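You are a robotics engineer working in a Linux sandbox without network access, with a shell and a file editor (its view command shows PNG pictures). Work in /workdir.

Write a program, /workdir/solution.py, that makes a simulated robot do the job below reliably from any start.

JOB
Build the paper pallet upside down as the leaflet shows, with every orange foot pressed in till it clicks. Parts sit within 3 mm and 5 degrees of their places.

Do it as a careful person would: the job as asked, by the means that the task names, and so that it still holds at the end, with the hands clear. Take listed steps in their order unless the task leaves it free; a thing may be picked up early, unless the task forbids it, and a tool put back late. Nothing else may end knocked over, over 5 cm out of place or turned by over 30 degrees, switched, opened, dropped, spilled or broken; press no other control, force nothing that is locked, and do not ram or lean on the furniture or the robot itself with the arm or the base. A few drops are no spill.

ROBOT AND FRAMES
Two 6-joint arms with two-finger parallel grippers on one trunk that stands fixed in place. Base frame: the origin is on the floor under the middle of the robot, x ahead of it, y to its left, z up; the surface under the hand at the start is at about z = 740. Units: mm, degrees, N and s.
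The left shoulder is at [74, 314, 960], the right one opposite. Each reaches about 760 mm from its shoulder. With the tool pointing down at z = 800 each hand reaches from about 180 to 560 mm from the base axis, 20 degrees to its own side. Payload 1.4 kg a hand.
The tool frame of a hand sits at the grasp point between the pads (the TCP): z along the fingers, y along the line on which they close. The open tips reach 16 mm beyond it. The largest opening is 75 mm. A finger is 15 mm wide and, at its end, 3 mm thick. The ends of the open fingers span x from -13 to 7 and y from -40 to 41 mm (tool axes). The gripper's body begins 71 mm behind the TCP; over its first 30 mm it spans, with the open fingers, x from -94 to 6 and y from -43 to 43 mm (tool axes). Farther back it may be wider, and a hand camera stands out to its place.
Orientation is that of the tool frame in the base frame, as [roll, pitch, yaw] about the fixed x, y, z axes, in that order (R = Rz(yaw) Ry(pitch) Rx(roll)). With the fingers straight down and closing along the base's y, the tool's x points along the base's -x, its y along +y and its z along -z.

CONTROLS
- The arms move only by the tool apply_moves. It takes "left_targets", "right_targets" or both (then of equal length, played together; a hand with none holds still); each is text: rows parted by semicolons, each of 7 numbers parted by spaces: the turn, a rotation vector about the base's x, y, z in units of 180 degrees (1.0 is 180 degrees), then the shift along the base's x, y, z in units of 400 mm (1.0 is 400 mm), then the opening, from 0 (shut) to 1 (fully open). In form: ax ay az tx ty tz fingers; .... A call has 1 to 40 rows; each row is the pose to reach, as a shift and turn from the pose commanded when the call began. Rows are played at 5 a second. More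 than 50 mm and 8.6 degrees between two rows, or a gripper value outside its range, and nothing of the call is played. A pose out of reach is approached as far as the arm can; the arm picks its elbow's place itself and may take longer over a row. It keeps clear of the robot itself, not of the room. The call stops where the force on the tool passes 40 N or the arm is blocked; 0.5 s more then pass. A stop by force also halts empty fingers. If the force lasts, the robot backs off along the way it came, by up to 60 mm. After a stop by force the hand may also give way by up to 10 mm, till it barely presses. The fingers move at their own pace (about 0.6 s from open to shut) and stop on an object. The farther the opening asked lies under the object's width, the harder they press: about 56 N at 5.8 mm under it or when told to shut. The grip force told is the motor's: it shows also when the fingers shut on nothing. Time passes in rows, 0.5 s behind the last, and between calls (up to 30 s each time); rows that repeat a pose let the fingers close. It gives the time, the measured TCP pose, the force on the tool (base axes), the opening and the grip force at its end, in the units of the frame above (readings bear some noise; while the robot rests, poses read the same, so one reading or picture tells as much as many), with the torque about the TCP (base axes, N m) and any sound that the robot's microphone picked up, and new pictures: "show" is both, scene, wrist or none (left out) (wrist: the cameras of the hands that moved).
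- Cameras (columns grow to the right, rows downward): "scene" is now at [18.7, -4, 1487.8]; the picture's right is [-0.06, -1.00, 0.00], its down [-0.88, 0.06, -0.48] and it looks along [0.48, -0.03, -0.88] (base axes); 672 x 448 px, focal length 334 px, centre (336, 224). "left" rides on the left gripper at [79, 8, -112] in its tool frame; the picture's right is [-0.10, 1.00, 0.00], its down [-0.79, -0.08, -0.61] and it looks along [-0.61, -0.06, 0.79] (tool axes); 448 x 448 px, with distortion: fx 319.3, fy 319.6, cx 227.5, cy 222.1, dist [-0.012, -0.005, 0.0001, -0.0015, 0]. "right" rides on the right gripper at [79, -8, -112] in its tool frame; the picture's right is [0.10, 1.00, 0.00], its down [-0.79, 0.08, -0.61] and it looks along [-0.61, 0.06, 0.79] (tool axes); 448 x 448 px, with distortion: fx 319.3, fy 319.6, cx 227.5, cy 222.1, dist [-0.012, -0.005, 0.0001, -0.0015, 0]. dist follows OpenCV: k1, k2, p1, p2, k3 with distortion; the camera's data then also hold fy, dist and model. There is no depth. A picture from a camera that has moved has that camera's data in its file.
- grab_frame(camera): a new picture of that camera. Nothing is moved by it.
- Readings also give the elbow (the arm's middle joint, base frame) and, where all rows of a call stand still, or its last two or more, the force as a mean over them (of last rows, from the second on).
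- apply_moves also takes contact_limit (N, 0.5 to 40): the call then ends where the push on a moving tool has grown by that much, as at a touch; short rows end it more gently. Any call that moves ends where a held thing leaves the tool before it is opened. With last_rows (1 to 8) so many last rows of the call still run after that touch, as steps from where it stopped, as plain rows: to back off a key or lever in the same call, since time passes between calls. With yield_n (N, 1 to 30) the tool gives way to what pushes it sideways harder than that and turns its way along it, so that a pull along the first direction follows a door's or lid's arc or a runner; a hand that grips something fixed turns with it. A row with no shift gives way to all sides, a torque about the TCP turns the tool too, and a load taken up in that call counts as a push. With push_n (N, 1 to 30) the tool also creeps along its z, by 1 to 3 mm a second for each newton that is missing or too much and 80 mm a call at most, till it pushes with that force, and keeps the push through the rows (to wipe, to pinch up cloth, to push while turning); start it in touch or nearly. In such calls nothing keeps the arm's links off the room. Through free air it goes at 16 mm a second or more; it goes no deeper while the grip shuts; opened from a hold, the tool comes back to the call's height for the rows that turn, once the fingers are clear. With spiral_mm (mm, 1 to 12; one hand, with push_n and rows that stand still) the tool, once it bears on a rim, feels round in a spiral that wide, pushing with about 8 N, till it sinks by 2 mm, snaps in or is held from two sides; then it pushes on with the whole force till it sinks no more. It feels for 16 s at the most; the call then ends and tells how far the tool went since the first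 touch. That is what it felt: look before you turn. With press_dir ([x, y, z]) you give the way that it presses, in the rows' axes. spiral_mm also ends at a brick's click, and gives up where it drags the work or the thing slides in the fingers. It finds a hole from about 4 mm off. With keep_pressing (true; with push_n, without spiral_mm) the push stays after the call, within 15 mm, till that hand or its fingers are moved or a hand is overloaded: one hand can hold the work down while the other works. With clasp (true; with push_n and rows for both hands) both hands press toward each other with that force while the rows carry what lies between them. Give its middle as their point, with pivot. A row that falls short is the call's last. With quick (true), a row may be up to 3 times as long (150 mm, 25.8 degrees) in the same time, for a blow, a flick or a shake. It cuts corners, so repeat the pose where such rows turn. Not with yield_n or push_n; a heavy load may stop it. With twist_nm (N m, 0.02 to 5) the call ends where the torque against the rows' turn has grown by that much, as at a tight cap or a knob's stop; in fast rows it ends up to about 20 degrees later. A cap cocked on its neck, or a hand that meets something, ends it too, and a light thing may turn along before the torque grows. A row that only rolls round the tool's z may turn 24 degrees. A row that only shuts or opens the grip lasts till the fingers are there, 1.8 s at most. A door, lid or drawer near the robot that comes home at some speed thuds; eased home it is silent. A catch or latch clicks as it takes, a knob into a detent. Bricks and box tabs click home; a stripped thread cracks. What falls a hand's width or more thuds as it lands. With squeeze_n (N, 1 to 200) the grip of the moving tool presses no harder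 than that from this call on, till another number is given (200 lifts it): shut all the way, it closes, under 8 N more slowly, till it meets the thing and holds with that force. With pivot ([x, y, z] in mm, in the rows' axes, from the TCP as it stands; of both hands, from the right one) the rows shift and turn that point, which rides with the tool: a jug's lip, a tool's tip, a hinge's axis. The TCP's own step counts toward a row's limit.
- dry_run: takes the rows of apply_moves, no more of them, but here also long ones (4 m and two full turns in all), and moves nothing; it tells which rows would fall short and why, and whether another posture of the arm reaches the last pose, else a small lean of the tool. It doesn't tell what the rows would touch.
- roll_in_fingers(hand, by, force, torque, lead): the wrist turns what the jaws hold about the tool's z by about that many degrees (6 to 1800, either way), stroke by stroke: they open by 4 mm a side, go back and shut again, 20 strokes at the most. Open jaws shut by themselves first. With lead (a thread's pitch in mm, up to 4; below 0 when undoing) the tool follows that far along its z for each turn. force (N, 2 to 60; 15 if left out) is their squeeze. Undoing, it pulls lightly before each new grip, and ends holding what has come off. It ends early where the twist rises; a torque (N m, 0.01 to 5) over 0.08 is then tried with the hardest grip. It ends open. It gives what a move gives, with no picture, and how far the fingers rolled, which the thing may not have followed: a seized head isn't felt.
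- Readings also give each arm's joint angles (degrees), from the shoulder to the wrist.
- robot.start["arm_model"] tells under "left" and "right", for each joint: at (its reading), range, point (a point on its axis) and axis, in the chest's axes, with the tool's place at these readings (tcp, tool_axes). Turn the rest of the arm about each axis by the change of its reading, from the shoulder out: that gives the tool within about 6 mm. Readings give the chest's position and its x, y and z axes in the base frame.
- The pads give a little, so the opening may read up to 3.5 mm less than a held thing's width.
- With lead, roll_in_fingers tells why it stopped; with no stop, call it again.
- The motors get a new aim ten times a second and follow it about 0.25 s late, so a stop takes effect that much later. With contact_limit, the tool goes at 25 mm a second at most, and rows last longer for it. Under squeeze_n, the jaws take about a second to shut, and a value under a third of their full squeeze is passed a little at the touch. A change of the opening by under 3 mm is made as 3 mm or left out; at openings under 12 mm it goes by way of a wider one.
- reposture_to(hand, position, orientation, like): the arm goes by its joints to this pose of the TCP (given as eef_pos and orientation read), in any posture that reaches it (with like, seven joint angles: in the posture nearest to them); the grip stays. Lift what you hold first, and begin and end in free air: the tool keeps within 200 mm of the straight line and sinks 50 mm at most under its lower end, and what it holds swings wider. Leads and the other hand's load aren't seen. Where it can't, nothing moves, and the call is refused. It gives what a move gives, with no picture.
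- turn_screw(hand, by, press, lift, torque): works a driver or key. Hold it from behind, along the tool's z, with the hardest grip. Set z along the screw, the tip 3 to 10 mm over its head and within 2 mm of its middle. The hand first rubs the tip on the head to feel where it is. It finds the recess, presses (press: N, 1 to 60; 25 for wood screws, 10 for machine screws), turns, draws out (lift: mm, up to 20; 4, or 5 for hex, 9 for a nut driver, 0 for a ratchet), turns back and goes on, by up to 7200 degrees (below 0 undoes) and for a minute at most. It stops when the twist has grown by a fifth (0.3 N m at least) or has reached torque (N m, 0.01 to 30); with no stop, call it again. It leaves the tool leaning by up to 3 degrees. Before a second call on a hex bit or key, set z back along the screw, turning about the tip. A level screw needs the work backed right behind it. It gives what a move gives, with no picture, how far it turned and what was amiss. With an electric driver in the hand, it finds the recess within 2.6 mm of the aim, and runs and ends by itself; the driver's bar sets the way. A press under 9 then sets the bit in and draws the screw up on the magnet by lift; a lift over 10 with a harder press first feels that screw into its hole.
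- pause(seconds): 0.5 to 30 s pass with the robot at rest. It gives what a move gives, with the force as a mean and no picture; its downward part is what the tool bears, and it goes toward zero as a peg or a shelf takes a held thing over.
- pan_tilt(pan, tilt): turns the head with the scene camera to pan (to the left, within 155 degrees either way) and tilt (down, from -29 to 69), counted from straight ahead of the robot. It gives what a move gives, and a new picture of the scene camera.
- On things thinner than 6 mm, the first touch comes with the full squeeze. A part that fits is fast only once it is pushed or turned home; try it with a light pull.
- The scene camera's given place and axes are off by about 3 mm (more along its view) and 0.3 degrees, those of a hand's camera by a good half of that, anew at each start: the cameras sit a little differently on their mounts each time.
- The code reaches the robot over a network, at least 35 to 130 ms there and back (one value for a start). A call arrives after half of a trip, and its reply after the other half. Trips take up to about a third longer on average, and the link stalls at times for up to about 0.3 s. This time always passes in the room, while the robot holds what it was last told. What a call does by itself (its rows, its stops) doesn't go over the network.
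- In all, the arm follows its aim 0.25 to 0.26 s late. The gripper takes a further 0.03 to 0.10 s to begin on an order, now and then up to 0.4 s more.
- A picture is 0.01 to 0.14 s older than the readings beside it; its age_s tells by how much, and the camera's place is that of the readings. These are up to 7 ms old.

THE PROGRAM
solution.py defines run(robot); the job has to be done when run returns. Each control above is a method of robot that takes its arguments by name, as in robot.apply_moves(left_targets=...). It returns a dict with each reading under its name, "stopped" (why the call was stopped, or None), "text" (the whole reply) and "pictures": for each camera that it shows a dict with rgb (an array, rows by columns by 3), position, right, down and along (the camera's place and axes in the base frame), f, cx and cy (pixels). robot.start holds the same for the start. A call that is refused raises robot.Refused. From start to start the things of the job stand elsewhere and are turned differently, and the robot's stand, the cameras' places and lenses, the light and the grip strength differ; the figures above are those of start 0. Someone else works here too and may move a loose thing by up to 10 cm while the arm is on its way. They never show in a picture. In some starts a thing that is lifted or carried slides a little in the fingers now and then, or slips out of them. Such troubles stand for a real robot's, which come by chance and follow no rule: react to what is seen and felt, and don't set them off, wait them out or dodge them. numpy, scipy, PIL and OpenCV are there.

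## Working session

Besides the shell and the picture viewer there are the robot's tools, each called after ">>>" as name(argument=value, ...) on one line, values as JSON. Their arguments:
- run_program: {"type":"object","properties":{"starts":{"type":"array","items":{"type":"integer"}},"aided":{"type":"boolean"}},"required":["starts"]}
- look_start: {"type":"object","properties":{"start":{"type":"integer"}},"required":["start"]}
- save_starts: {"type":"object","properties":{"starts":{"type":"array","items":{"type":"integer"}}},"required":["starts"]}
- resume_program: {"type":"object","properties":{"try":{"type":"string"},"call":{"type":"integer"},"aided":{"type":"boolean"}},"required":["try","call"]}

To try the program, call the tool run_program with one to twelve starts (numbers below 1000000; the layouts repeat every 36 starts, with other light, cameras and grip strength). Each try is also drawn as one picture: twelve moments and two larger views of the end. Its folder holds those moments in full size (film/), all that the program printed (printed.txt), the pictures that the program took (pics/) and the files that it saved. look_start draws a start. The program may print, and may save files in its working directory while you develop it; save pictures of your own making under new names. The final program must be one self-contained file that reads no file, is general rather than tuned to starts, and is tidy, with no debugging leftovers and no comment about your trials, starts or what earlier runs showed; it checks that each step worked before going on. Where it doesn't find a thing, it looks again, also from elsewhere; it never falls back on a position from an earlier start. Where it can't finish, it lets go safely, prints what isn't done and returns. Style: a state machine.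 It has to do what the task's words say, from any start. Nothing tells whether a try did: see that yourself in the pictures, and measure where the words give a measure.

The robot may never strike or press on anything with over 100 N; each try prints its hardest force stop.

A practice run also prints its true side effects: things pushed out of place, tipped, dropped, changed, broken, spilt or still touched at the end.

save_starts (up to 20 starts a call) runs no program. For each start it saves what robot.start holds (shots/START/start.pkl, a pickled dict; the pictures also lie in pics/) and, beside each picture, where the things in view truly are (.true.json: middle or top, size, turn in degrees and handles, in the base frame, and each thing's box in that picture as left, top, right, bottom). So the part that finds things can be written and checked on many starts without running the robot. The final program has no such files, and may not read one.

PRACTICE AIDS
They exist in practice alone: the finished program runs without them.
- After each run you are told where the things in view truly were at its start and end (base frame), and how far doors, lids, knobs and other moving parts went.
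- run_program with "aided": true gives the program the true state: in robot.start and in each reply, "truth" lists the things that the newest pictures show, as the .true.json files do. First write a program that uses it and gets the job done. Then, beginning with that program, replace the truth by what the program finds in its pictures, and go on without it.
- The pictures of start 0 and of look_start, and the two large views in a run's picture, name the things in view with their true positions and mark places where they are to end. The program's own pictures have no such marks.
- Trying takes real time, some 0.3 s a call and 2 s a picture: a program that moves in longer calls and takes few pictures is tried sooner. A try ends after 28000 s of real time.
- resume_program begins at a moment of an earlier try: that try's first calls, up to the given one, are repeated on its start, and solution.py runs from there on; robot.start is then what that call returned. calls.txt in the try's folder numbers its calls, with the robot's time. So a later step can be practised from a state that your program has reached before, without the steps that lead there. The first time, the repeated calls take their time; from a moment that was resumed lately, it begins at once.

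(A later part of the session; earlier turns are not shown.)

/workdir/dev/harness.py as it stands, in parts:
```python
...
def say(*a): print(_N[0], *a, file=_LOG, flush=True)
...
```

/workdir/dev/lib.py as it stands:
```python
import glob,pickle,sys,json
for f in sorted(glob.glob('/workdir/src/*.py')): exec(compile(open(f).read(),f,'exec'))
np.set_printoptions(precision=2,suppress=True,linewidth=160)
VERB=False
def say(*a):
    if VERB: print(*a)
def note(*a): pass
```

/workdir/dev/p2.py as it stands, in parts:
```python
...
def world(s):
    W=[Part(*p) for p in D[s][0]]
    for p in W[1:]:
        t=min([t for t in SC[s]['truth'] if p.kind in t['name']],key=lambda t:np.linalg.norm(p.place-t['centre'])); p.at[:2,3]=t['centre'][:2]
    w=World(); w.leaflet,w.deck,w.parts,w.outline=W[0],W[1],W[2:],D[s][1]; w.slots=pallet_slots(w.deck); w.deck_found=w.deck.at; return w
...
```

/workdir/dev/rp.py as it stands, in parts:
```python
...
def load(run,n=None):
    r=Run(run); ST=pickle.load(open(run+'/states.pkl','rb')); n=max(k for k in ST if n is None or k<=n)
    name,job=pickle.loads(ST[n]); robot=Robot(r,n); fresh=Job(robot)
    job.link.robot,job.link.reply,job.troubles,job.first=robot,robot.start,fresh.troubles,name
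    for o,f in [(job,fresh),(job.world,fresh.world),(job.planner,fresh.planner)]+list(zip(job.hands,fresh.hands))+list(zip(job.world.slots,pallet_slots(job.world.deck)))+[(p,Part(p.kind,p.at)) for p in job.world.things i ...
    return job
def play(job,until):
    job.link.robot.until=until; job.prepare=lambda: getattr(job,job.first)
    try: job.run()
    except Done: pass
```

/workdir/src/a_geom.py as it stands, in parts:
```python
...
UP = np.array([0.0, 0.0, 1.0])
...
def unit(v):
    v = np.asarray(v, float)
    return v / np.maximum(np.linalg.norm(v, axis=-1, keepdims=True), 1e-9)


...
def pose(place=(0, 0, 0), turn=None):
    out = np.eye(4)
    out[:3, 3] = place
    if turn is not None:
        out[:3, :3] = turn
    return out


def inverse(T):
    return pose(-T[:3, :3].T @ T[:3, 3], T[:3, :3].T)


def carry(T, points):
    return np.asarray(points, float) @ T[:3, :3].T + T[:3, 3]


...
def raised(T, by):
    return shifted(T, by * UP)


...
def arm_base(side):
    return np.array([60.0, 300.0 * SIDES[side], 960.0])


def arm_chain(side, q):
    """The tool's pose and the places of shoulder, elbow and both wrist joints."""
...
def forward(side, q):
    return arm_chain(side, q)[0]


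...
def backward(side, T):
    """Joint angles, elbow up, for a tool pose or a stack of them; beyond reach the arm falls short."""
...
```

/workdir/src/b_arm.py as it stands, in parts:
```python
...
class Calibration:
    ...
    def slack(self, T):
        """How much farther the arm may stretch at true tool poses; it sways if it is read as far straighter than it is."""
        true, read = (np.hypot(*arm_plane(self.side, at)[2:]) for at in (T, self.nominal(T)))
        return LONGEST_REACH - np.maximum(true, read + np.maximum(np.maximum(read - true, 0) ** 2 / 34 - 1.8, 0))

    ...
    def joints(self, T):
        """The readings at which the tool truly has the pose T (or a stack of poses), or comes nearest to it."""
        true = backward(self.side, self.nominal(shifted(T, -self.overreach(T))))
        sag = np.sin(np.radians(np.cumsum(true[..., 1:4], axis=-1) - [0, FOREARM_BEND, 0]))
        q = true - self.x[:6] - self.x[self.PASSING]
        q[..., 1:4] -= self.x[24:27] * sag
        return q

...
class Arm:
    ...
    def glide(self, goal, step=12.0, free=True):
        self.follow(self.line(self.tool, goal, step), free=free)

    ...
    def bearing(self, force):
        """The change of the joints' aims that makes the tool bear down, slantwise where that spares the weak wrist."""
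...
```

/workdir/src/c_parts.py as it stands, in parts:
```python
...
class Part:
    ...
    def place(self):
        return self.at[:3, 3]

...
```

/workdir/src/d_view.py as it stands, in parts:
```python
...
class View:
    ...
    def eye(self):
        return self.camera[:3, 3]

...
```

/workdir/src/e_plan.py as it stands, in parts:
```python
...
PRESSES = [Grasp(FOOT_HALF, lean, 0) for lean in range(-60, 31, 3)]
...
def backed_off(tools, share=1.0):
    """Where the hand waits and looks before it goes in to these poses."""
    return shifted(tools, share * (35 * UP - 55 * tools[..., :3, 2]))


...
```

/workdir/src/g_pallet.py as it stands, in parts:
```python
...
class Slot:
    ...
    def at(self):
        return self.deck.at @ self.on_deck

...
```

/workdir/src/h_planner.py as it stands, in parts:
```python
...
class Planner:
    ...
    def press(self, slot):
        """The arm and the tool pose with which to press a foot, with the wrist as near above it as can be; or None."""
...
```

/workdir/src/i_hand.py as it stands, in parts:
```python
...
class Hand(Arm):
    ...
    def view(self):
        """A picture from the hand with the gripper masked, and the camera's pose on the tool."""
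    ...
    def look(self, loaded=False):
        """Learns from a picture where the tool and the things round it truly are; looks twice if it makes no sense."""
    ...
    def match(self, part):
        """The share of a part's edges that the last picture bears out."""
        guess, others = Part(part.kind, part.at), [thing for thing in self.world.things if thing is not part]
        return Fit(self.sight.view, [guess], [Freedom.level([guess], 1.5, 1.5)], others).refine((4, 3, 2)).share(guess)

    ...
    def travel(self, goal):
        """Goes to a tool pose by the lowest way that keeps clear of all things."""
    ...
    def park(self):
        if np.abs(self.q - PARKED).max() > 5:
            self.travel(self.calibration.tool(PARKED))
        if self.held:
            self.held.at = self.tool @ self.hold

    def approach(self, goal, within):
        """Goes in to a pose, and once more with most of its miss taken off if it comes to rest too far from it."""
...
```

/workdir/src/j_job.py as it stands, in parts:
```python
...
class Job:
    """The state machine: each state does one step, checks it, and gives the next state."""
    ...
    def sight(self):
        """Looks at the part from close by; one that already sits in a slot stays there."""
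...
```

```bash
cd /workdir && cat > dev/t2.py <<'E'
exec(open('/workdir/dev/rp.py').read())
np.set_printoptions(precision=1,suppress=True,linewidth=200)
job=load(sys.argv[1],int(sys.argv[2])); P=job.planner
for slot in job.world.slots:
    if slot.kind!='foot' or slot.at[0,3]<job.world.deck.place[0]: continue
    stand=P.stand(slot.part,job.world.things,grasps=PRESSES)
    print('slot',slot.at[:3,3])
    for (arm,g),tool,c in zip(stand.options,stand.tools,stand.costs):
        if not np.isfinite(c): continue
        q=arm.calibration.joints(tool); w=arm_chain(arm.side,q)[1][2]; d=np.linalg.norm((w-slot.part.place)[:2])
        if d<115: print('  ',arm.side,g.lean,'cost %.2f'%c,'dist %.0f'%d,'tot %.2f'%(c+d*d/55**2),'q',q,'slack %.1f'%arm.calibration.slack(tool),'wrist z %.0f'%w[2])
print([h.calibration.x[[0,1,2,3,12,13,14]] for h in job.hands])
E
python dev/t2.py runs/038_start152 699; sed -n 60,150p src/a_geom.py
```

```text
slot [ 605.1 -190.4  791. ]
   right -36 cost 0.53 dist 110 tot 4.52 q [10.3 45.5 76.1 22.3 87.9 -0.1] slack 72.9 wrist z 1068
   right -33 cost 0.50 dist 98 tot 3.65 q [10.3 48.1 70.2 28.6 87.9 -0.2] slack 59.4 wrist z 1073
   right -30 cost 0.49 dist 85 tot 2.88 q [10.3 51.1 63.5 35.2 87.8 -0.2] slack 45.8 wrist z 1078
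   right -27 cost 0.53 dist 72 tot 2.26 q [10.3 54.8 55.9 42.2 87.8 -0.2] slack 32.2 wrist z 1082
   right -24 cost 0.70 dist 59 tot 1.87 q [10.3 59.3 46.6 49.9 87.8 -0.2] slack 18.5 wrist z 1085
   right -21 cost 1.31 dist 46 tot 2.03 q [10.3 65.7 33.6 59.5 87.8 -0.2] slack 4.8 wrist z 1088
   right 15 cost 1.83 dist 95 tot 4.81 q [  2.1  64.2  40.9  69.1  74.1 112.3] slack 8.0 wrist z 1070
   right 18 cost 1.58 dist 104 tot 5.14 q [  1.3  62.4  45.4  65.4  71.3 111.8] slack 13.3 wrist z 1065
   right 21 cost 1.45 dist 112 tot 5.60 q [  0.4  61.   49.2  62.   68.4 111.2] slack 18.4 wrist z 1059
slot [604.  -30.4 791. ]
   right -36 cost 0.68 dist 110 tot 4.68 q [25.7 59.6 49.8 34.4 87.7  0. ] slack 23.8 wrist z 1069
   right -33 cost 0.95 dist 98 tot 4.10 q [25.7 64.7 38.7 43.3 87.7  0. ] slack 10.4 wrist z 1074
slot [602.9 129.6 791. ]
   left -36 cost 0.54 dist 104 tot 4.12 q [16.8 49.6 68.1 28.  88.1 -1.3] slack 54.5 wrist z 1070
   left -33 cost 0.53 dist 91 tot 3.29 q [16.8 52.7 61.1 34.9 88.1 -1.3] slack 40.9 wrist z 1076
   left -30 cost 0.59 dist 78 tot 2.62 q [16.8 56.6 52.8 42.3 88.2 -1.3] slack 27.3 wrist z 1081
   left -27 cost 0.81 dist 65 tot 2.22 q [16.8 61.7 42.1 50.9 88.2 -1.3] slack 13.5 wrist z 1085
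   left 21 cost 3.00 dist 96 tot 6.04 q [  26.2   72.    26.7   75.2  107.9 -113.4] slack 1.3 wrist z 1064
   left 24 cost 2.16 dist 104 tot 5.76 q [  27.    68.7   34.5   69.8  110.8 -112.9] slack 6.3 wrist z 1059
   left 27 cost 1.81 dist 113 tot 6.00 q [  27.8   66.7   39.9   65.5  113.7 -112.5] slack 11.2 wrist z 1052
[array([ 0.1,  1.1, -0.6, -1.7, -9. , -2.3,  0.1]), array([ 0.9,  0.4,  0.5,  0. ,  3.9, -0. , -1. ])]
    out = np.array(T)
    out[..., :3, 3] += by
    return out


def raised(T, by):
    return shifted(T, by * UP)


def nudged(T, twist):
    """T shifted and turned about its origin, both in the outer frame's axes."""
    return pose(T[:3, 3] + twist[:3], rot(twist[3:]) @ T[:3, :3])


def twist_between(start, end):
    return np.r_[end[:3, 3] - start[:3, 3], turn_of(end[:3, :3] @ start[:3, :3].T)]


def angle_between(a, b):
    return math.degrees(math.acos(min(1.0, max(-1.0, float(unit(a) @ unit(b))))))


def heading(v):
    return math.degrees(math.atan2(v[1], v[0]))


def swing(a, b):
    """The least turn that takes direction a to direction b."""
    return rot(unit(np.cross(a, b)) * angle_between(a, b))


# -------------------------------------------------------------- kinematics

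SIDES = {"left": 1, "right": -1}
JOINT_LOW = np.array([-148.0, -88, 2, -88, 2, -118])
JOINT_HIGH = np.array([173.0, 118, 175, 88, 178, 118])
SHOULDER_OUT, UPPER_ARM, FOREARM, WRIST = 20.0, 264.0, np.array([-60.0, 0, 245]), 73.75
TCP_FROM_WRIST = np.array([44.0, 0, 166.57])
FOREARM_LENGTH = float(np.linalg.norm(FOREARM))
FOREARM_BEND = math.degrees(math.atan2(-FOREARM[0], FOREARM[2]))
LONGEST_REACH = UPPER_ARM + FOREARM_LENGTH - 1.8


def arm_base(side):
    return np.array([60.0, 300.0 * SIDES[side], 960.0])


def arm_chain(side, q):
    """The tool's pose and the places of shoulder, elbow and both wrist joints."""
    sign = SIDES[side]
    plane = rot_z(-sign * q[0])
    shoulder = arm_base(side) + plane[:, 0] * SHOULDER_OUT
    elbow = shoulder + plane @ rot_y(q[1])[:, 2] * UPPER_ARM
    pitch = elbow + plane @ rot_y(q[1] + q[2]) @ FOREARM
    turn = plane @ rot_y(q[1] + q[2] + q[3])
    wrist = pitch + turn[:, 2] * WRIST
    turn = turn @ rot_x(-sign * (q[4] - 90)) @ rot_z(-sign * q[5])
    return pose(wrist + turn @ TCP_FROM_WRIST, turn), np.array([shoulder, elbow, pitch, wrist])


def forward(side, q):
    return arm_chain(side, q)[0]


def arm_plane(side, T):
    """For tool poses: the arm's azimuth, the wrist's pitch, and how far out and up the forearm's end lies."""
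    R = T[..., :3, :3]
    wrist = T[..., :3, 3] - R @ TCP_FROM_WRIST - arm_base(side)
    azimuth = np.arctan2(wrist[..., 1], wrist[..., 0])
    pitch = np.arctan2(R[..., 0, 2] * np.cos(azimuth) + R[..., 1, 2] * np.sin(azimuth), R[..., 2, 2]) % (2 * np.pi)
    out = np.hypot(wrist[..., 0], wrist[..., 1]) - SHOULDER_OUT - WRIST * np.sin(pitch)
    return azimuth, pitch, out, wrist[..., 2] - WRIST * np.cos(pitch)


def backward(side, T):
    """Joint angles, elbow up, for a tool pose or a stack of them; beyond reach the arm falls short."""
    sign = SIDES[side]
    azimuth, pitch, out, up = arm_plane(side, T)
    across = T[..., 1, :3] * np.cos(azimuth)[..., None] - T[..., 0, :3] * np.sin(azimuth)[..., None]
    span = np.clip(np.hypot(out, up), 50, LONGEST_REACH)
    elbow = np.arccos((span ** 2 - UPPER_ARM ** 2 - FOREARM_LENGTH ** 2) / (2 * UPPER_ARM * FOREARM_LENGTH))
    shoulder = np.arctan2(out, up) - np.arctan2(FOREARM_LENGTH * np.sin(elbow), UPPER_ARM + FOREARM_LENGTH * np.cos(elbow))
    elbow = elbow + math.radians(FOREARM_BEND)
    return np.degrees(np.stack([-sign * azimuth, shoulder, elbow, pitch - shoulder - elbow,
                                np.pi / 2 + sign * np.arcsin(np.clip(across[..., 2], -1, 1)),
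                                -sign * np.arctan2(across[..., 0], across[..., 1])], axis=-1))


def joint_room(q):
    """Degrees left to the nearest joint stop."""
    return np.minimum(q - JOINT_LOW, JOINT_HIGH - q).min(axis=-1)
```

```bash
cd /workdir && cat > dev/t3.py <<'E'
# press statistics from logs and notes
exec(open('/workdir/dev/lib.py').read())
import re
np.set_printoptions(precision=1,suppress=True,linewidth=200)
rows=[]
for d in sorted(glob.glob('runs/0[23]*_start*')):
    if int(d.split('/')[1][:3])<int(sys.argv[1]): continue
    try: L=open(d+'/log.txt').read().splitlines(); N,C=pickle.load(open(d+'/notes.pkl','rb'))
    except Exception as e: continue
    cur=[]
    for l in L:
        m=re.match(r'(\d+)\s+force (\d+)',l)
        if m: cur.append((int(m[1]),int(m[2])))
        m=re.match(r'(\d+) PRESSED \[(.*?)\] (\w+)',l)
        if m and cur:
            n0=cur[0][0]
            if n0>len(C): cur=[]; continue
            side='left' if 'left_targets' in C[n0-1][1] else 'right'
            seq=[]
            for n in range(n0-1,min(cur[-1][0]+2,len(C)+1)):
                r=C[n-1][2]
                if side+'_eef_pos' not in r: continue
                T=pose(r[side+'_eef_pos'],Rotation.from_euler('xyz',r[side+'_orientation'],degrees=True).as_matrix())
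                q=backward(side,T); pts=arm_chain(side,q)[1]; tip=carry(T,np.array([[6,0,16.]]))[0]
                out=unit((tip-arm_base(side))*[1,1,0]); ax=np.cross(UP,out)
                F=np.array(r[side+'_force']); M=np.array(r[side+'_wrist_torque'])
                t4=(np.cross(T[:3,3]-pts[2],F)/1000+M)@ax
                seq.append((n,tip@out,tip[2],F@out,F[2],t4,(tip-pts[2])@out,q[3],'snap' in str(r.get('heard')),bool(r.get('stopped'))))
            rows.append((d,side,m[2],m[3],np.array(seq,float))); cur=[]
pickle.dump(rows,open('dev/press.pkl','wb'))
print(len(rows))
for lo,hi in ((-99,20),(20,40),(40,60),(60,80),(80,100),(100,200)):
    R=[r for r in rows if lo<=r[4][0,6]<hi]
    if not R: continue
    sl=[];fc=[]
    for r in R:
        s=r[4]; k=np.flatnonzero(s[:,8]); k=k[0] if len(k) else len(s)-2
        sl.append(s[1:k+1,1].max()-s[1,1] if k>=1 else 0); fc.append(s[k,4])
    print('lever',lo,hi,'n',len(R),'noclick',sum(r[3]!='True' for r in R),'slide pct50/90/max',np.percentile(sl,[50,90,100]),'>8:',sum(np.array(sl)>8),'F at click',np.percentile(fc,[10,50,90]))
E
python dev/t3.py 20; python - <<'E'
import pickle,numpy as np
np.set_printoptions(precision=2,suppress=True,linewidth=200)
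rows=pickle.load(open('/workdir/dev/press.pkl','rb'))
k=0
for r in rows:
    s=r[4]
    if s[:-1,1].max()-s[1,1]>8 and k<9:
        k+=1; print(r[:4]); s=s.copy(); s[:,1]-=s[1,1]; s[:,2]-=s[1,2]; print(s[:,1:])
E
```

```text
397
lever -99 20 n 236 noclick 5 slide pct50/90/max [0.  0.2 1.4] >8: 0 F at click [18.4 20.8 22.9]
lever 20 40 n 36 noclick 0 slide pct50/90/max [0.  0.1 2. ] >8: 0 F at click [17.9 19.9 22.2]
lever 40 60 n 48 noclick 0 slide pct50/90/max [ 0.   0.2 19.3] >8: 1 F at click [17.8 19.6 21.9]
lever 60 80 n 40 noclick 1 slide pct50/90/max [ 0.   0.7 19.7] >8: 1 F at click [17.2 19.3 20.8]
lever 80 100 n 28 noclick 0 slide pct50/90/max [ 0.  18.7 23.9] >8: 4 F at click [ 2.  19.6 21.6]
lever 100 200 n 9 noclick 0 slide pct50/90/max [ 0.  16.6 27.3] >8: 2 F at click [ 1.9 17.7 21.1]
('runs/020_start15', 'left', '429.   99.7 791. ', 'True')
[[  -7.06    7.13    0.41    1.9    -0.16   88.3    37.42    0.      0.  ]
 [   0.      0.     -5.76   13.      0.15   93.44   34.69    0.      0.  ]
 [   3.75   -1.36   -3.32   16.6    -0.74   95.98   33.84    0.      0.  ]
 [  22.26  -11.52   -0.09    1.7    -0.12  109.82   28.2     1.      1.  ]
 [  15.41   19.56   -0.85   -2.7     0.38  103.17   35.89    0.      0.  ]
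 [ -13.14  180.51    2.3     1.4    -0.57  -41.02   85.99    0.      0.  ]
 [-208.42   58.07   -5.04   -0.2     1.26   31.71   46.81    0.      0.  ]
 [-192.25   30.47    0.76    1.7    -0.15   33.97   41.8     0.      0.  ]
 [-195.07   14.57    0.57    1.7    -0.12   33.49   38.62    0.      0.  ]
 [-197.12   19.18   -1.28   -2.8     0.32   29.88   40.53    0.      0.  ]
 [-202.2     7.07    4.95    0.3    -1.15   31.71   36.94    0.      0.  ]
 [-196.38    2.56    0.75    3.4    -0.27   36.68   34.94    0.      0.  ]
 [-197.55    0.26   -1.17   16.8    -0.24   35.78   34.73    0.      0.  ]
 [-197.76   -0.24   -0.76   21.6    -0.49   37.12   34.14    1.      0.  ]
 [-196.28    2.06   -1.63    7.6     0.08   38.93   34.1     0.      0.  ]]
('runs/020_start4', 'right', '374.  -21.6 791. ', 'True')
[[  -7.54    5.62    0.97    3.1    -0.52  123.55   29.21    0.      0.  ]
 [   0.      0.     -1.21   13.5    -1.38  130.71   25.77    0.      0.  ]
 [  13.96    0.02   -4.75    0.5     0.82  145.03   20.49    1.      1.  ]
 [   8.56   35.63   -1.21   -2.5     0.51  138.91   29.93    0.      0.  ]
 [  -4.15  172.63    3.28    2.1    -0.73  -41.41   85.53    0.      0.  ]
 [-280.06   53.02   -5.73   -0.7     1.44   42.83   42.66    0.      0.  ]
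 [-267.13   21.12    0.62    1.6    -0.18   40.58   37.74    0.      0.  ]
 [-265.68    7.32    0.71    1.5    -0.16   41.93   34.62    0.      0.  ]
 [-264.08    1.62    0.24    3.6    -0.15   42.84   33.34    0.      0.  ]
 [-262.9    -1.68    0.86   15.6    -0.74   44.19   32.32    0.      0.  ]
 [-265.08   -2.98   -1.79   20.5    -0.34   43.28   32.16    1.      0.  ]
 [-263.85    0.12   -2.41    6.6     0.3    44.63   32.4     0.      0.  ]]
('runs/020_start4', 'right', ' 380.8 -181.5  791. ', 'True')
[[  -4.99    5.12   -0.12    3.1    -0.23   97.15   31.78    0.      0.  ]
 [   0.      0.     -1.06   17.3    -1.33  102.21   29.19    0.      0.  ]
 [   5.56   -1.38   -2.49   19.4    -1.37  108.89   26.49    0.      0.  ]
 [  22.02   -6.08    0.58    0.9    -0.25  123.16   21.26    1.      1.  ]
 [  14.07   33.47   -0.72   -2.2     0.36  116.29   30.86    0.      0.  ]
 [ -27.8   177.35    3.46    2.1    -0.8   -41.71   86.31    0.      0.  ]
 [-268.48   53.04    0.05    1.8    -0.     14.22   46.2     0.      0.  ]
 [-260.89   21.05   -0.09    1.8     0.03   12.44   40.01    0.      0.  ]
 [-260.51    7.54   -0.17    1.6     0.03   13.83   36.79    0.      0.  ]
 [-260.49    0.94    0.43    4.1    -0.13   13.84   35.35    0.      0.  ]
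 [-259.59   -1.37    0.68   16.5    -0.3    14.75   34.63    0.      0.  ]
 [-260.52   -3.16   -0.47   20.9    -0.08   13.39   34.55    1.      0.  ]
 [-260.27   -0.87   -1.93    6.6     0.39   14.76   34.68    0.      0.  ]]
('runs/025_start54', 'left', '589.8  66.7 791. ', 'True')
[[11.7  15.29  0.68  0.1  -0.11 75.34 52.76  0.    0.  ]
 [ 0.    0.   -3.97 10.9   0.21 62.59 53.29  1.    0.  ]
 [ 8.31  3.94  1.77 -1.2  -0.27 68.74 53.68  0.    0.  ]]
('runs/029_start50', 'right', ' 584.4 -237.3  791. ', 'True')
[[ -2.18   2.5   -0.07   2.7   -0.09  58.33  42.48   0.     0.  ]
 [  0.     0.    -0.73  14.    -0.79  59.68  41.62   0.     0.  ]
 [  2.26  -0.89  -5.43  18.4   -0.02  61.89  40.84   0.     0.  ]
 [ 19.32 -10.69  -4.6   24.7   -2.13  75.92  35.97   1.     0.  ]
 [ 18.21 -13.3    5.61   0.2   -1.39  74.6   36.07   0.     0.  ]]
('runs/031_start80', 'right', '601.3 -61.1 791. ', 'True')
[[11.21 18.04  6.21  0.4  -1.39 90.69 48.69  0.    0.  ]
 [ 0.    0.    5.02 10.7  -1.95 78.23 48.73  0.    0.  ]
 [-0.08 -1.2  -4.15 10.6   0.16 78.23 48.37  0.    0.  ]
 [ 0.38 -2.1  -0.79 14.7  -0.88 78.22 48.31  0.    0.  ]
 [ 0.26 -3.4  -1.49 20.3  -1.12 78.21 47.96  1.    0.  ]
 [ 6.4  10.89 -2.17 -1.1   0.63 86.43 48.21  0.    0.  ]]
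('runs/038_start152', 'right', ' 605.1 -190.4  791. ', 'False')
[[  0.14   4.8    0.8    6.4   -0.48  63.49  48.     0.     0.  ]
 [  0.     0.    -0.67  15.5   -0.75  62.61  47.54   0.     0.  ]
 [  0.51  -1.2   -2.39  19.3   -0.56  63.05  47.15   0.     0.  ]
 [  0.77  -3.2   -3.45  22.7   -0.58  63.04  46.87   0.     0.  ]
 [ 10.31  -6.85  -4.06  28.8   -0.58  71.4   44.18   0.     0.  ]
 [ 19.68 -42.91   1.79  33.7   -1.74  75.8   37.94   0.     0.  ]
 [-40.67 -91.75  -1.19  13.3    0.32  15.04  46.09   0.     0.  ]
 [-39.9  -92.25  -0.27  15.1    0.11  15.04  46.14   0.     0.  ]
 [-12.62 -32.34  -0.65  -0.9    0.2   48.47  45.88   0.     0.  ]]
```

```bash
cd /workdir && cat dev/build.py && cat dev/harness.py 2>/dev/null | head -120; ls dev | tr '\n' ' '
```

```text
import glob,sys,re
src=''.join(open(f).read() for f in sorted(glob.glob('/workdir/src/*.py')))
if 'final' in sys.argv: src=''.join(l for l in src.splitlines(True) if '#DEV' not in l)
else: src+=open('/workdir/dev/harness.py').read()+''.join(open(f).read() for f in sys.argv[1:])
compile(src,'solution.py','exec'); open('/workdir/solution.py','w').write(src); print(len(src.splitlines()),'lines')


import pickle as _pickle, time as _time, traceback as _tb
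np.set_printoptions(precision=1, suppress=True, linewidth=200)
_LOG = open('log.txt', 'w'); _N = [0]; _NOTES = []; _TRUTH = [None]; _T0 = _time.time(); _CALLS = []; _CAM = [None]
def say(*a): print(_N[0], *a, file=_LOG, flush=True)
def logcall(name, arguments, reply):
    _N[0] += 1
    if name == 'grab_frame': _TRUTH[0] = reply.get('truth'); _CAM[0] = arguments['camera']
    extra = {k: v for k, v in reply.items() if not k.startswith(('left_', 'right_', 'chest', 'head ')) and 'allow' not in k and 'mean force' not in k
             and k not in ('text', 'time', 'pictures', 'truth', 'taken', 'stops so far') and not k.startswith('stopped in') and v}
    if extra: say('   CALL', name, {k: v for k, v in arguments.items() if 'targets' not in k}, extra)
    _CALLS.append((name, arguments, {k: v for k, v in reply.items() if k not in ('pictures', 'text')}))
def note(tag, view, fit):
    d = getattr(fit, 'debug', None)
    _NOTES.append(dict(n=_N[0], cam=_CAM[0], tag=tag, camera=view.camera.copy(), parts=[(p.kind, p.at.copy()) for p in fit.parts], free=np.packbits(view.free),
                       px=None if d is None else view.pixels(d[0]).astype(np.float32), found=None if d is None else d[4], off=None if d is None else d[5].astype(np.float32)))
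_TDECK = [None]
def _to_mine(world):
    for t in _TRUTH[0] or []:
        if t['name'] == 'pallet deck': _TDECK[0] = t
    t = _TDECK[0]
    return np.zeros(3) if t is None else np.r_[world.deck.place[:2] - t['centre'][:2], 0]
def _near(part, shift):
    ts = [t for t in _TRUTH[0] or [] if t['name'] == 'pallet ' + part.kind]
    return min(ts, key=lambda t: np.linalg.norm(part.place - shift - t['centre'])) if ts else None
def compare(hand, part):
    shift = _to_mine(hand.world); t = _near(part, shift)
    if t: say('      truth', t['centre'], 'tilt', t['tilt'], 'mine-truth', part.place - shift - t['centre'], 'my tilt %.1f' % angle_between(part.axis, UP), 'deck', _TDECK[0]['centre'][:2], _TDECK[0]['yaw'])
def compare_world(world):
    if not _TRUTH[0]: return
    shift = _to_mine(world); bad = []
    for p in world.parts:
        t = _near(p, shift)
        if t is None or np.linalg.norm(p.place - shift - t['centre']) > 6: bad.append((p.kind, p.place.round().tolist(), t and (t['centre'], t['tilt'])))
    say('   world', _TDECK[0]['centre'], _TDECK[0]['yaw'], shift[:2], 'missing', [world.missing(k) for k in STEPS], 'bad', bad)
import sys as _sys, types as _types, os as _os
_mod = _sys.modules['sol'] = _types.ModuleType('sol'); _STATES = {}; _own = Part.__module__
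for _k, _v in list(globals().items()):
    if isinstance(_v, type) and _v.__module__ == _own: _v.__module__ = 'sol'; setattr(_mod, _k, _v)
RESUME = None
def checkpoint(job, state):
    if state.__name__ not in ('plan', 'press'): return
    keep = job.link.robot, job.link.reply, job.troubles, [h.sight for h in job.hands]
    job.link.robot = job.link.reply = job.troubles = job.failed = None
    for h in job.hands: h.sight = None
    _STATES[_N[0]] = _pickle.dumps((state.__name__, job))
    job.link.robot, job.link.reply, job.troubles = keep[:3]
    for h, s in zip(job.hands, keep[3]): h.sight = s
def _patch(old, new):
    for k, v in vars(new).items(): vars(old).setdefault(k, v)
def resumed(robot):
    name, job = _pickle.loads(_pickle.load(open('/workdir/runs/%s/states.pkl' % RESUME[0], 'rb'))[RESUME[1]])
    fresh = Job(robot); job.link.robot, job.link.reply, job.troubles = robot, robot.start, fresh.troubles
    for o, n in [(job, fresh), (job.world, fresh.world), (job.planner, fresh.planner)] + list(zip(job.hands, fresh.hands)) + list(zip(job.world.slots, pallet_slots(job.world.deck))) + [(p, Part(p.kind, p.at)) for p in job.world.things if p.kind in SOLIDS]: _patch(o, n)
    job.mishaps = 0; _TDECK[0] = dict(centre=job.world.deck.place.round().tolist(), yaw=0)
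    def prepare():
        del job.prepare
        for hand in job.hands: hand.refresh(); hand.follow([hand.q], rest=1)
        return getattr(job, RESUME[2] if len(RESUME) > 2 else name)
    job.prepare = prepare; job.run()
MOST_MISHAPS = 12
_run = run
def run(robot):
    try: (resumed if RESUME else _run)(robot)
    except Exception: say(_tb.format_exc()); print(_tb.format_exc()[-600:])
    finally:
        _pickle.dump(_STATES, open('states.pkl', 'wb')); _pickle.dump((_NOTES, _CALLS), open('notes.pkl', 'wb')); print('calls', _N[0], 'robot s', [c[2]['time'] for c in _CALLS if 'time' in c[2]][-1], 'real s', round(_time.time() - _T0), 'cpu', round(_time.process_time()))
a.png a1.py b.png b1.py b2.py b3.py b4.py build.py c0.py c1.py c2.py cal1.pkl cal1.py cal2.py cal3.py cal4.py e1.py e10.py e11.py e12.py e2.py e3.py e4.py e40.py e5.py e6.py e7.py e8.py e9.py ed.py far.py g0.py h1.py h2.py harness.py hv.py hv2.py k0.py lg.py lib.py lib0.py m1.py m2.py m3.py m4.py m5.py m6.py m7.py mont.py o0.txt o1.txt ov.py p1.py p10.py p2.py p3.py p4.py p5.py p6.py p7.py p8.py p9.py press.pkl q1.py q10.py q11.py q12.py q13.py q14.py q15.py q16.py q17.py q18.py q19.py q2.py q20.py q21.py q22.py q23.py q24.py q25.py q26.py q27.py q28.py q29.py q3.py q4.py q5.py q6.py q7.py q8.py q9.py r1.py r10.py r11.py r12.py r13.py r14.py r15.py r2.py r3.py r4.py r5.py r6.py r7.py r8.py r9.py rp.py rv.py s1.py s2.py s3.py s4.py s5.py sheet.py smoke.py st.py t1.py t2.py t3.py t4.py t5.py t6.py top.py v0.py x0.py x1.py x2.py x3.py x4.py 
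```

```bash
cd /workdir && cat > dev/x5.py <<'E'

RESUME = ('038_start152', 676, 'trial')
def _bearing(self, force, most):
    here = forward(self.side, self.q)[:3, 3]
    levers = np.array([forward(self.side, self.q + step)[:3, 3] - here for step in np.eye(6) * 0.01]) / math.radians(0.01)
    down, out = (np.degrees(force * levers @ way / 1000 / self.STIFFNESS) for way in (-UP, unit((here - arm_base(self.side)) * [1, 1, 0])))
    change = down + out * np.clip((np.clip(down[3], -most, most) - down[3]) / out[3], -0.3, 0.3)
    return np.r_[change[:3], np.clip(change[3:], -most - 1, most + 1)]
def _trial(job):
    job.hands[0].park()
    for y in (-190, -30):
        slot = min([s for s in job.world.slots if s.kind == 'foot'], key=lambda s: np.linalg.norm(s.at[:2, 3] - [604, y]))
        for most in (14, 9, 5):
            self, tool = job.planner.press(slot)
            touch = inverse(slot.part.at) @ tool
            self.opening = 0
            self.travel(backed_off(tool, 0.6)); self.look()
            tool = slot.part.at @ touch
            self.glide(raised(tool, 22)); self.approach(raised(tool, 7), 3.5); self.glide(raised(self.tool, -10), 3, free=False)
            light = self.aim; first = None
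            say('TRIAL', y, most)
            try:
                for force in range(12, 31, 2):
                    self.play([light + _bearing(self, force, most)] * 2)
                    tip = carry(self.tool, np.array([[6, 0, 16.]]))[0] - slot.at[:3, 3]
                    first = tip if first is None else first
                    say('   force', force, self.force, 'tip', tip, 'aim-q', self.aim - self.q, self.link.reply['right_wrist_torque'])
                    if np.linalg.norm((tip - first)[:2]) > 3 or np.linalg.norm(self.force) > 30: break
                self.link.view('right')
                self.play([light] * 2)
            except Mishap as e: say('MISHAP', e)
            self.glide(backed_off(tool, 0.6))
Job.trial = _trial
E
python dev/build.py dev/x5.py
```

```text
2505 lines
```

>>> resume_program(try="038_start152", call=676, aided=true)

```text
start 152: the program ran to its end; ended at 1438 s after 87 calls; force stops 0; side effects: none; picture: runs/039_start152/film.png
truly, at the start (base frame, mm): pallet deck middle [525.0, -30.0, 750.0], turned -90.0 degrees; pallet core middle [336.0, 51.0, 770.0], turned -86.0 degrees; pallet core middle [375.0, 307.0, 770.0], turned 69.0 degrees; pallet core middle [420.0, 474.0, 770.0], turned 155.0 degrees; pallet core middle [704.0, 220.0, 770.0], turned -68.0 degrees; pallet core middle [352.0, 464.0, 770.0], turned -177.0 degrees; pallet core middle [486.0, 234.0, 770.0], turned -28.0 degrees; pallet runner middle [485.0, -293.0, 748.0], turned -93.0 degrees; pallet runner middle [535.0, -388.0, 748.0], turned -85.0 degrees; pallet foot middle [463.0, 391.0, 761.0], turned 101.0 degrees; pallet foot middle [569.0, 370.0, 761.0], turned 26.0 degrees; pallet foot middle [572.0, 238.0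, 761.0], turned 136.0 degrees; pallet foot middle [731.0, 102.0, 761.0], turned 179.0 degrees; pallet foot middle [707.0, 313.0, 761.0], turned -20.0 degrees; pallet foot middle [721.0, 434.0, 761.0], turned 65.0 degrees
truly, at the end (base frame, mm): pallet deck middle [494.0, -32.0, 750.0], turned -90.0 degrees; pallet core middle [386.0, -192.0, 780.0], turned -72.0 degrees; pallet core middle [384.0, 128.0, 780.0], turned -139.0 degrees; pallet core middle [605.0, -32.0, 780.0], turned 45.0 degrees; pallet core middle [606.0, -192.0, 780.0], turned -161.0 degrees; pallet core middle [385.0, -32.0, 780.0], turned 131.0 degrees; pallet core middle [604.0, 128.0, 780.0], turned -15.0 degrees; pallet runner middle [495.0, -32.0, 812.0], turned -90.0 degrees; pallet runner middle [494.0, 127.0, 812.0], turned -90.0 degrees; pallet runner middle [496.0, -192.0, 812.0], turned 90.0 degrees; pallet foot middle [604.0, 128.0, 791.0], turned -135.0 degrees; pallet foot middle [385.0, -192.0, 793.0], turned 59.0 degrees; pallet foot middle [384.0, 128.0, 791.0], turned 113.0 degrees; pallet foot middle [604.0, -32.0, 791.0], turned 49.0 degrees; pallet foot middle [384.0, -32.0, 793.0], turned 150.0 degrees; pallet foot middle [605.0, -192.0, 791.0], turned -159.0 degrees
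calls 87 robot s 1438.0 real s 598 cpu 2
```

```bash
cd /workdir && grep -v "look\|approach\|again" runs/039_start152/log.txt | cut -c1-190
```

```text
0 == prepare
2 == _trial
10 TRIAL -190 14
11    force 12 [-5.7 -1.5 12.2] tip [ 9.2  0.2 40.9] aim-q [0.1 3.8 5.5 3.  0.6 0.1] [-0.01, 0.0, 0.01]
12    force 14 [-1.9  0.4 15.3] tip [ 8.9  0.1 39.5] aim-q [0.1 4.4 6.1 3.6 0.7 0.1] [-0.02, 0.02, 0.05]
13    force 16 [-2.1 -0.2 16.2] tip [ 8.5 -0.1 38.6] aim-q [0.1 5.2 6.3 4.5 0.7 0. ] [-0.02, -0.05, -0.01]
14    CALL apply_moves {} {'heard': 'snap'}
14    force 18 [-5.4  0.3 20.2] tip [ 6.9 -0.3 38.5] aim-q [0.1 5.9 7.1 4.5 0.8 0. ] [-0.03, -0.04, 0.03]
15    force 20 [-2.1  0.8 23.2] tip [ 5.7 -0.7 36.2] aim-q [0.1 6.4 7.4 4.9 0.8 0. ] [-0.08, 0.01, -0.01]
23 TRIAL -190 9
24    force 12 [ 0.3 -0.2 15.1] tip [ 5.2 -0.9 39.8] aim-q [ 0.1  3.7  5.5  2.3  0.4 -0.3] [-0.01, 0.01, -0.05]
25    force 14 [ 1.5  0.1 17.3] tip [ 5.2 -0.9 39.4] aim-q [ 0.1  4.5  5.7  3.   0.4 -0.3] [-0.01, 0.03, 0.05]
26    force 16 [ 0.6  0.2 18.6] tip [ 4.9 -1.1 38.9] aim-q [ 0.2  5.2  6.2  3.6  0.5 -0.3] [-0.04, 0.01, -0.02]
27    force 18 [-4.5 -0.4 19.3] tip [ 4.2 -1.3 37.9] aim-q [ 0.2  5.7  7.2  3.6  0.5 -0.3] [0.0, -0.02, -0.01]
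28    force 20 [ 0.1 -0.3 22.5] tip [ 2.7 -1.7 35.9] aim-q [ 0.1  6.5  7.1  4.3  0.5 -0.3] [-0.04, 0.05, 0.0]
29    force 22 [-0.9 -1.1 24.1] tip [ 2.3 -1.8 35.5] aim-q [ 0.1  7.2  7.6  4.7  0.5 -0.4] [-0.06, -0.01, 0.0]
39 TRIAL -190 5
40    force 12 [ 0.  -0.4 16.1] tip [ 3.1 -0.7 39.6] aim-q [0.2 4.  5.8 1.9 0.5 0.1] [-0.06, 0.03, 0.0]
41    force 14 [-2.2 -0.2 16.8] tip [ 2.9 -0.9 39.3] aim-q [0.2 4.7 6.2 2.4 0.5 0.2] [0.02, 0.04, -0.04]
42    force 16 [-0.3 -0.1 20.1] tip [ 2.9 -1.  38.9] aim-q [0.2 5.4 6.5 2.6 0.5 0.1] [-0.02, 0.06, -0.03]
43    force 18 [-0.1 -0.1 21.8] tip [ 2.1 -1.1 37. ] aim-q [0.2 6.1 6.7 2.7 0.5 0.1] [0.0, 0.04, 0.04]
44    force 20 [-1.8 -0.8 22.4] tip [ 1.6 -1.2 36.5] aim-q [0.2 6.8 6.9 2.7 0.6 0.1] [-0.03, -0.01, 0.05]
45    force 22 [-5.8 -0.6 23.9] tip [ 2.3 -1.1 36.9] aim-q [0.2 7.4 7.5 2.6 0.6 0.1] [-0.02, -0.04, -0.01]
46    force 24 [-2.6 -0.1 26.8] tip [ 1.2 -1.4 34.8] aim-q [0.2 8.  7.8 2.6 0.6 0. ] [-0.03, 0.03, 0.02]
47    CALL apply_moves {} {'stopped': 'stopped in row 2 (right hand): the arm was blocked (hand on something outside); the commanded pose is now the measured one'}
47 MISHAP the right arm stopped: stopped in row 2 (right hand): the arm was blocked (hand on something outside); the commanded pose is now the measured one
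53 TRIAL -30 14
54    force 12 [ 4.1  2.2 12.3] tip [ 4.9  1.9 40.5] aim-q [-0.3  1.2  6.5  3.8  0.3  0.3] [-0.01, -0.04, 0.02]
55    force 14 [-0.3 -0.5 12. ] tip [ 5.1  2.  39. ] aim-q [-0.3  1.9  6.8  5.   0.4  0.3] [0.03, -0.06, -0.01]
56    force 16 [-5.2 -1.3 12. ] tip [ 3.3  0.8 38.5] aim-q [-0.3  2.7  7.6  5.4  0.5  0.3] [0.01, -0.11, 0.01]
57    CALL apply_moves {} {'stopped': 'stopped in row 2 (right hand): the arm was blocked (hand on something outside); the commanded pose is now the measured one'}
57 MISHAP the right arm stopped: stopped in row 2 (right hand): the arm was blocked (hand on something outside); the commanded pose is now the measured one
63 TRIAL -30 9
64    force 12 [-2.2 -1.3  8.7] tip [ 2.2  0.  41.5] aim-q [-0.1  0.4  8.2  1.4  0.6  0.2] [0.05, -0.03, 0.05]
65    force 14 [ 1.3  1.4 12.3] tip [ 2.5  0.4 40.3] aim-q [-0.1  1.1  8.5  2.   0.6  0.3] [-0.01, 0.0, 0.05]
66    force 16 [ 0.7  1.1 13.6] tip [ 2.3  0.2 39.5] aim-q [-0.1  1.8  9.1  3.   0.7  0.2] [0.05, 0.0, 0.03]
67    force 18 [-2.1 -1.  14.3] tip [ 1.7 -0.4 37.9] aim-q [-0.2  2.5  9.4  3.4  0.6  0.2] [0.05, -0.04, 0.03]
68    force 20 [-4.1 -1.9 16. ] tip [ 3.8  0.2 36.7] aim-q [-0.1  2.5 11.   3.2  0.5  0.2] [0.02, -0.1, 0.0]
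69    CALL apply_moves {} {'heard': 'snap'}
69    force 22 [-5.3 -2.9 18.4] tip [ 2.6 -0.5 35.1] aim-q [-0.1  3.8 10.3  3.8  0.5  0.2] [0.02, -0.05, 0.0]
70    CALL apply_moves {} {'stopped': 'stopped in row 2 (right hand): the arm was blocked (hand on something outside); the commanded pose is now the measured one'}
70 MISHAP the right arm stopped: stopped in row 2 (right hand): the arm was blocked (hand on something outside); the commanded pose is now the measured one
76 TRIAL -30 5
77    force 12 [-1.1 -1.6 10. ] tip [ 1.9  0.3 40.3] aim-q [-0.1  1.   7.3  0.3  0.2 -0.3] [0.0, 0.01, -0.03]
78    force 14 [-5.9 -4.6 11.1] tip [ 2.   0.2 39.7] aim-q [-0.1  1.6  7.8  0.1  0.2 -0.2] [0.03, -0.04, -0.04]
79    force 16 [-2.2 -1.7 13.7] tip [ 1.9 -0.1 38.7] aim-q [-0.   2.2  8.2  0.1  0.4 -0.2] [0.01, 0.0, -0.01]
80    force 18 [-7.6 -3.9 14.4] tip [ 1.7  0.1 38.2] aim-q [-0.1  2.6  9.3 -0.4  0.4 -0.2] [0.03, -0.02, -0.05]
81    force 20 [-0.2 -0.3 19.6] tip [ 1.5 -0.2 36.8] aim-q [-0.1  3.7  8.9  0.3  0.4 -0.3] [-0.05, 0.03, 0.0]
82    force 22 [-7.7 -3.8 20. ] tip [ 1.8  0.2 37.1] aim-q [-0.1  4.1 10.  -0.2  0.5 -0.3] [0.02, -0.03, -0.03]
83    force 24 [-2.8 -1.9 22.2] tip [ 0.7 -0.5 34.7] aim-q [-0.1  5.   9.7  0.1  0.5 -0.3] [-0.02, 0.03, 0.01]
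84    force 26 [-6.3 -3.3 23.2] tip [ 1.6 -0.1 35.5] aim-q [-0.1  5.7 10.2  0.2  0.6 -0.3] [-0.07, 0.05, -0.04]
85    force 28 [-6.3 -2.7 24.8] tip [ 0.3 -0.1 33.7] aim-q [-0.2  6.5 10.3  0.3  0.6 -0.3] [-0.06, 0.02, 0.02]
86    CALL apply_moves {} {'stopped': 'stopped in row 1 (right hand): the arm was blocked (hand on something outside); the commanded pose is now the measured one'}
86 MISHAP the right arm stopped: stopped in row 1 (right hand): the arm was blocked (hand on something outside); the commanded pose is now the measured one
```

```bash
cd /workdir && python - <<'E'
exec(open('/workdir/dev/lib.py').read())
np.set_printoptions(precision=1,suppress=True,linewidth=200)
N,C=pickle.load(open('runs/039_start152/notes.pkl','rb'))
for n in (45,46,47,55,56,57,68,69,70,84,85,86):
    r=C[n-1][2]; T=pose(r['right_eef_pos'],Rotation.from_euler('xyz',r['right_orientation'],degrees=True).as_matrix())
    print(n,carry(T,np.array([[6,0,16.]]))[0],r['right_force'],r['time'],bool(r['stopped']))
E
python dev/ov.py runs/039_start152 16,30 1.3 raw; sed -n 1,110p src/c_parts.py
```

```text
45 [ 609.  -192.8  826. ] [-5.8, -0.6, 23.9] 1384.6 False
46 [ 607.6 -193.3  823.9] [-2.6, -0.1, 26.8] 1385.6 False
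47 [ 610.7 -192.3  830.7] [-0.6, 0.8, 7.1] 1386.8 True
55 [612.3 -29.9 830.2] [-0.3, -0.5, 12.0] 1398.4 False
56 [610.  -31.3 829.5] [-5.2, -1.3, 12.0] 1399.5 False
57 [614.9 -28.2 834.6] [-1.3, -0.9, 2.6] 1401.1 True
68 [609.1 -29.5 828.1] [-4.1, -1.9, 16.0] 1415.1 False
69 [608.  -30.  827.1] [-5.3, -2.9, 18.4] 1416.2 False
70 [610.3 -29.3 832.6] [-2.2, -0.9, 5.0] 1417.7 True
84 [606.8 -29.1 826.8] [-6.3, -3.3, 23.2] 1434.5 False
85 [605.3 -28.9 824.2] [-6.3, -2.7, 24.8] 1435.5 False
86 [608.2 -28.2 832.2] [-0.6, -0.8, 5.4] 1436.2 True


# ------------------------------------------------------------------- parts
# Each part's frame lies in its middle. Solids are (half sizes, centre height, round).

TABLE = 740.0
CORE_RADIUS, CORE_BORE, CORE_HALF = 22.0, 18.0, 30.0
SHAFT_RADIUS, FLANGE_RADIUS, FOOT_HALF, FLANGE_UNDER = 16.8, 24.0, 41.0, 29.0
DECK_HALF, RUNNER_HALF = np.array([200.0, 150, 10]), np.array([150.0, 29, 8])
COLUMNS, HOLE_OUT = (-160.0, 0.0, 160.0), 110.0
HOLES = [(x, y) for x in COLUMNS for y in (-HOLE_OUT, HOLE_OUT)]
RECESS_DEPTH, RECESS_RADIUS, DISC_RADIUS = 10.0, 23.3, 16.3
RUNNER_HOLE, CHAMFER, RUNNER_BORE_DEPTH = 18.2, 1.2, 6.0

# For each kind, the ways it can rest: the tilt of its axis and the height of its middle.
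RESTS = {"deck": [(0, DECK_HALF[2])], "runner": [(0, RUNNER_HALF[2])], "core": [(0, CORE_HALF), (90, CORE_RADIUS)],
         "foot": [(0, FOOT_HALF), (84.1, 21.0), (180, FOOT_HALF)]}

SOLIDS = {
    "deck": [(DECK_HALF, 0.0, False)],
    "runner": [(RUNNER_HALF, 0.0, False)],
    "core": [(np.array([CORE_RADIUS, CORE_RADIUS, CORE_HALF]), 0.0, True)],
    "foot": [(np.array([SHAFT_RADIUS, SHAFT_RADIUS, 35.0]), -6.0, True),
             (np.array([FLANGE_RADIUS, FLANGE_RADIUS, 6.0]), 35.0, True)],
}

# Kinds of edge, by what tells their inner side from their outer side, and the pixels by which blur shifts each.
WARM, BRIGHT, DISC, ORANGE, GLOSS, PALE, TUBE, BORE = EDGE_KINDS = range(8)
BLEED = np.array([0.2, -0.2, 0.0, 0.0, 0.1, 0.3, 0.0, -0.2])


def circle(centre, radius, count, kind, inward=False):
    angle = (np.arange(count) + 0.5) * 2 * np.pi / count
    out = np.c_[np.cos(angle), np.sin(angle), np.zeros(count)]
    return np.c_[centre + radius * out, np.cross(UP, out), -out if inward else out, np.full(count, kind)]


def segment(start, end, outward, spacing, kind):
    start, end = np.asarray(start, float), np.asarray(end, float)
    count = max(2, int(np.linalg.norm(end - start) / spacing))
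    along = (np.arange(count)[:, None] + 0.5) / count
    return np.c_[start + (end - start) * along, np.tile(np.r_[unit(end - start), unit(outward), kind], (count, 1))]


def rays_hit(solids, eye, points, grow=0.0, beyond=np.inf):
    """Which rays from the eye meet the solids, no farther than so much beyond their point."""
    way = points - eye
    reach = 1 + beyond / np.linalg.norm(way, axis=1)
    way = np.where(np.abs(way) < 1e-6, 1e-6, way)
    hit = np.zeros(len(points), bool)
    for half, height, is_round in solids:
        origin = eye - [0, 0, height]
        a, b = (-half - grow - origin) / way, (half + grow - origin) / way
        near, far = np.minimum(a, b).max(axis=1), np.maximum(a, b).min(axis=1)
        if is_round:
            square = (way[:, :2] ** 2).sum(axis=1)
            middle = -(way[:, :2] @ origin[:2]) / square
            room = middle ** 2 - (origin[:2] @ origin[:2] - (half[0] + grow) ** 2) / square
            span = np.sqrt(np.maximum(room, 0))
            near, far = np.maximum(near, middle - span), np.minimum(far, middle + span)
        hit |= (near < far) & (far > 0) & (near < reach)
    return hit


class Part:
    """A thing on the table: its kind, its pose and the solids that it fills."""

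    def __init__(self, kind, at, solids=None):
        self.kind, self.at = kind, at
        self.solids = solids or SOLIDS[kind]
        self.failures, self.seen_from, self.margin = 0, None, 0.0

    @property
    def place(self):
        return self.at[:3, 3]

    @property
    def axis(self):
        return self.at[:3, 2]

    def distance(self, points):
        """Signed distance of points from the part's surface."""
        local = (points - self.place) @ self.at[:3, :3]
        best = np.inf
        for half, height, is_round in self.solids:
            gap = np.abs(local - [0, 0, height]) - half
            if is_round:
                gap = np.stack([np.hypot(local[..., 0], local[..., 1]) - half[0], gap[..., 2]], axis=-1)
            best = np.minimum(best, np.linalg.norm(np.maximum(gap, 0), axis=-1) + np.minimum(gap.max(axis=-1), 0))
        return best

    def hulls(self):
        """For each solid, points whose convex hull it is."""
        out = []
        for half, height, is_round in self.solids:
            ring = circle(0, 1, 16, 0)[:, :2] if is_round else np.array([[1, 1], [1, -1], [-1, 1], [-1, -1]])
            points = np.array([(x, y, z) for x, y in ring for z in (-1, 1)]) * half + height * UP
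            out.append(carry(self.at, points))
        return out

    def gap_to(self, other):
        """The least distance of either's corners from the other's surface."""
        return min(first.distance(hull).min() for first, second in ((self, other), (other, self)) for hull in second.hulls())

    @property
    def bottom(self):
        return min(hull[:, 2].min() for hull in self.hulls())

    def at_rest(self, floor):
        """The pose in which the part comes to rest when it is let go on a level surface."""
```

View /workdir/dev/a.png

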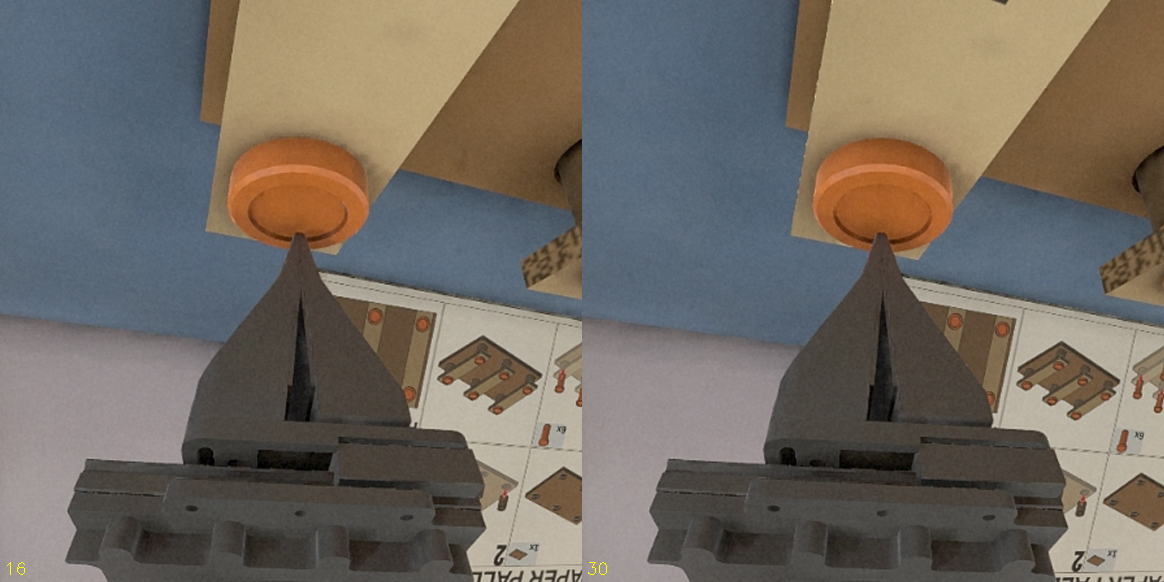

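```bash
cd /workdir && cat > dev/x5.py <<'E'

RESUME = ('038_start152', 676, 'trial')
def _where(self, slot, tag):
    mount = self.view()[1]
    self.look(loaded=True)
    seen = self.sight.view.camera @ inverse(mount)
    tips = [carry(T, np.array([[6, 0, 16.]]))[0] - slot.part.place - [0, 0, 41] for T in (self.tool, seen)]
    say('   AT', tag, 'read', tips[0], 'seen', tips[1], self.force)
def _trial(job):
    job.hands[0].park()
    for x, y in ((604, -190), (604, -30), (384, -30), (384, -190), (604, -190), (604, -30)):
        slot = min([s for s in job.world.slots if s.kind == 'foot'], key=lambda s: np.linalg.norm(s.at[:2, 3] - [x, y]))
        self, tool = job.planner.press(slot)
        touch = inverse(slot.part.at) @ tool
        self.opening = 0
        self.travel(backed_off(tool, 0.6)); self.look()
        say('TRIAL', x, y, self.side)
        tool = slot.part.at @ touch
        self.glide(raised(tool, 22)); _where(self, slot, '22')
        self.approach(raised(tool, 7), 3.5); _where(self, slot, '7')
        self.glide(raised(self.tool, -10), 3, free=False); _where(self, slot, 'light')
        light = self.aim
        try:
            for force in (12, 16, 20):
                self.play([light + self.bearing(force)] * 2); _where(self, slot, force)
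            self.play([light] * 2)
        except Mishap as e: say('MISHAP', e)
        self.glide(backed_off(tool, 0.6))
Job.trial = _trial
E
python dev/build.py dev/x5.py
```

```text
2501 lines
```

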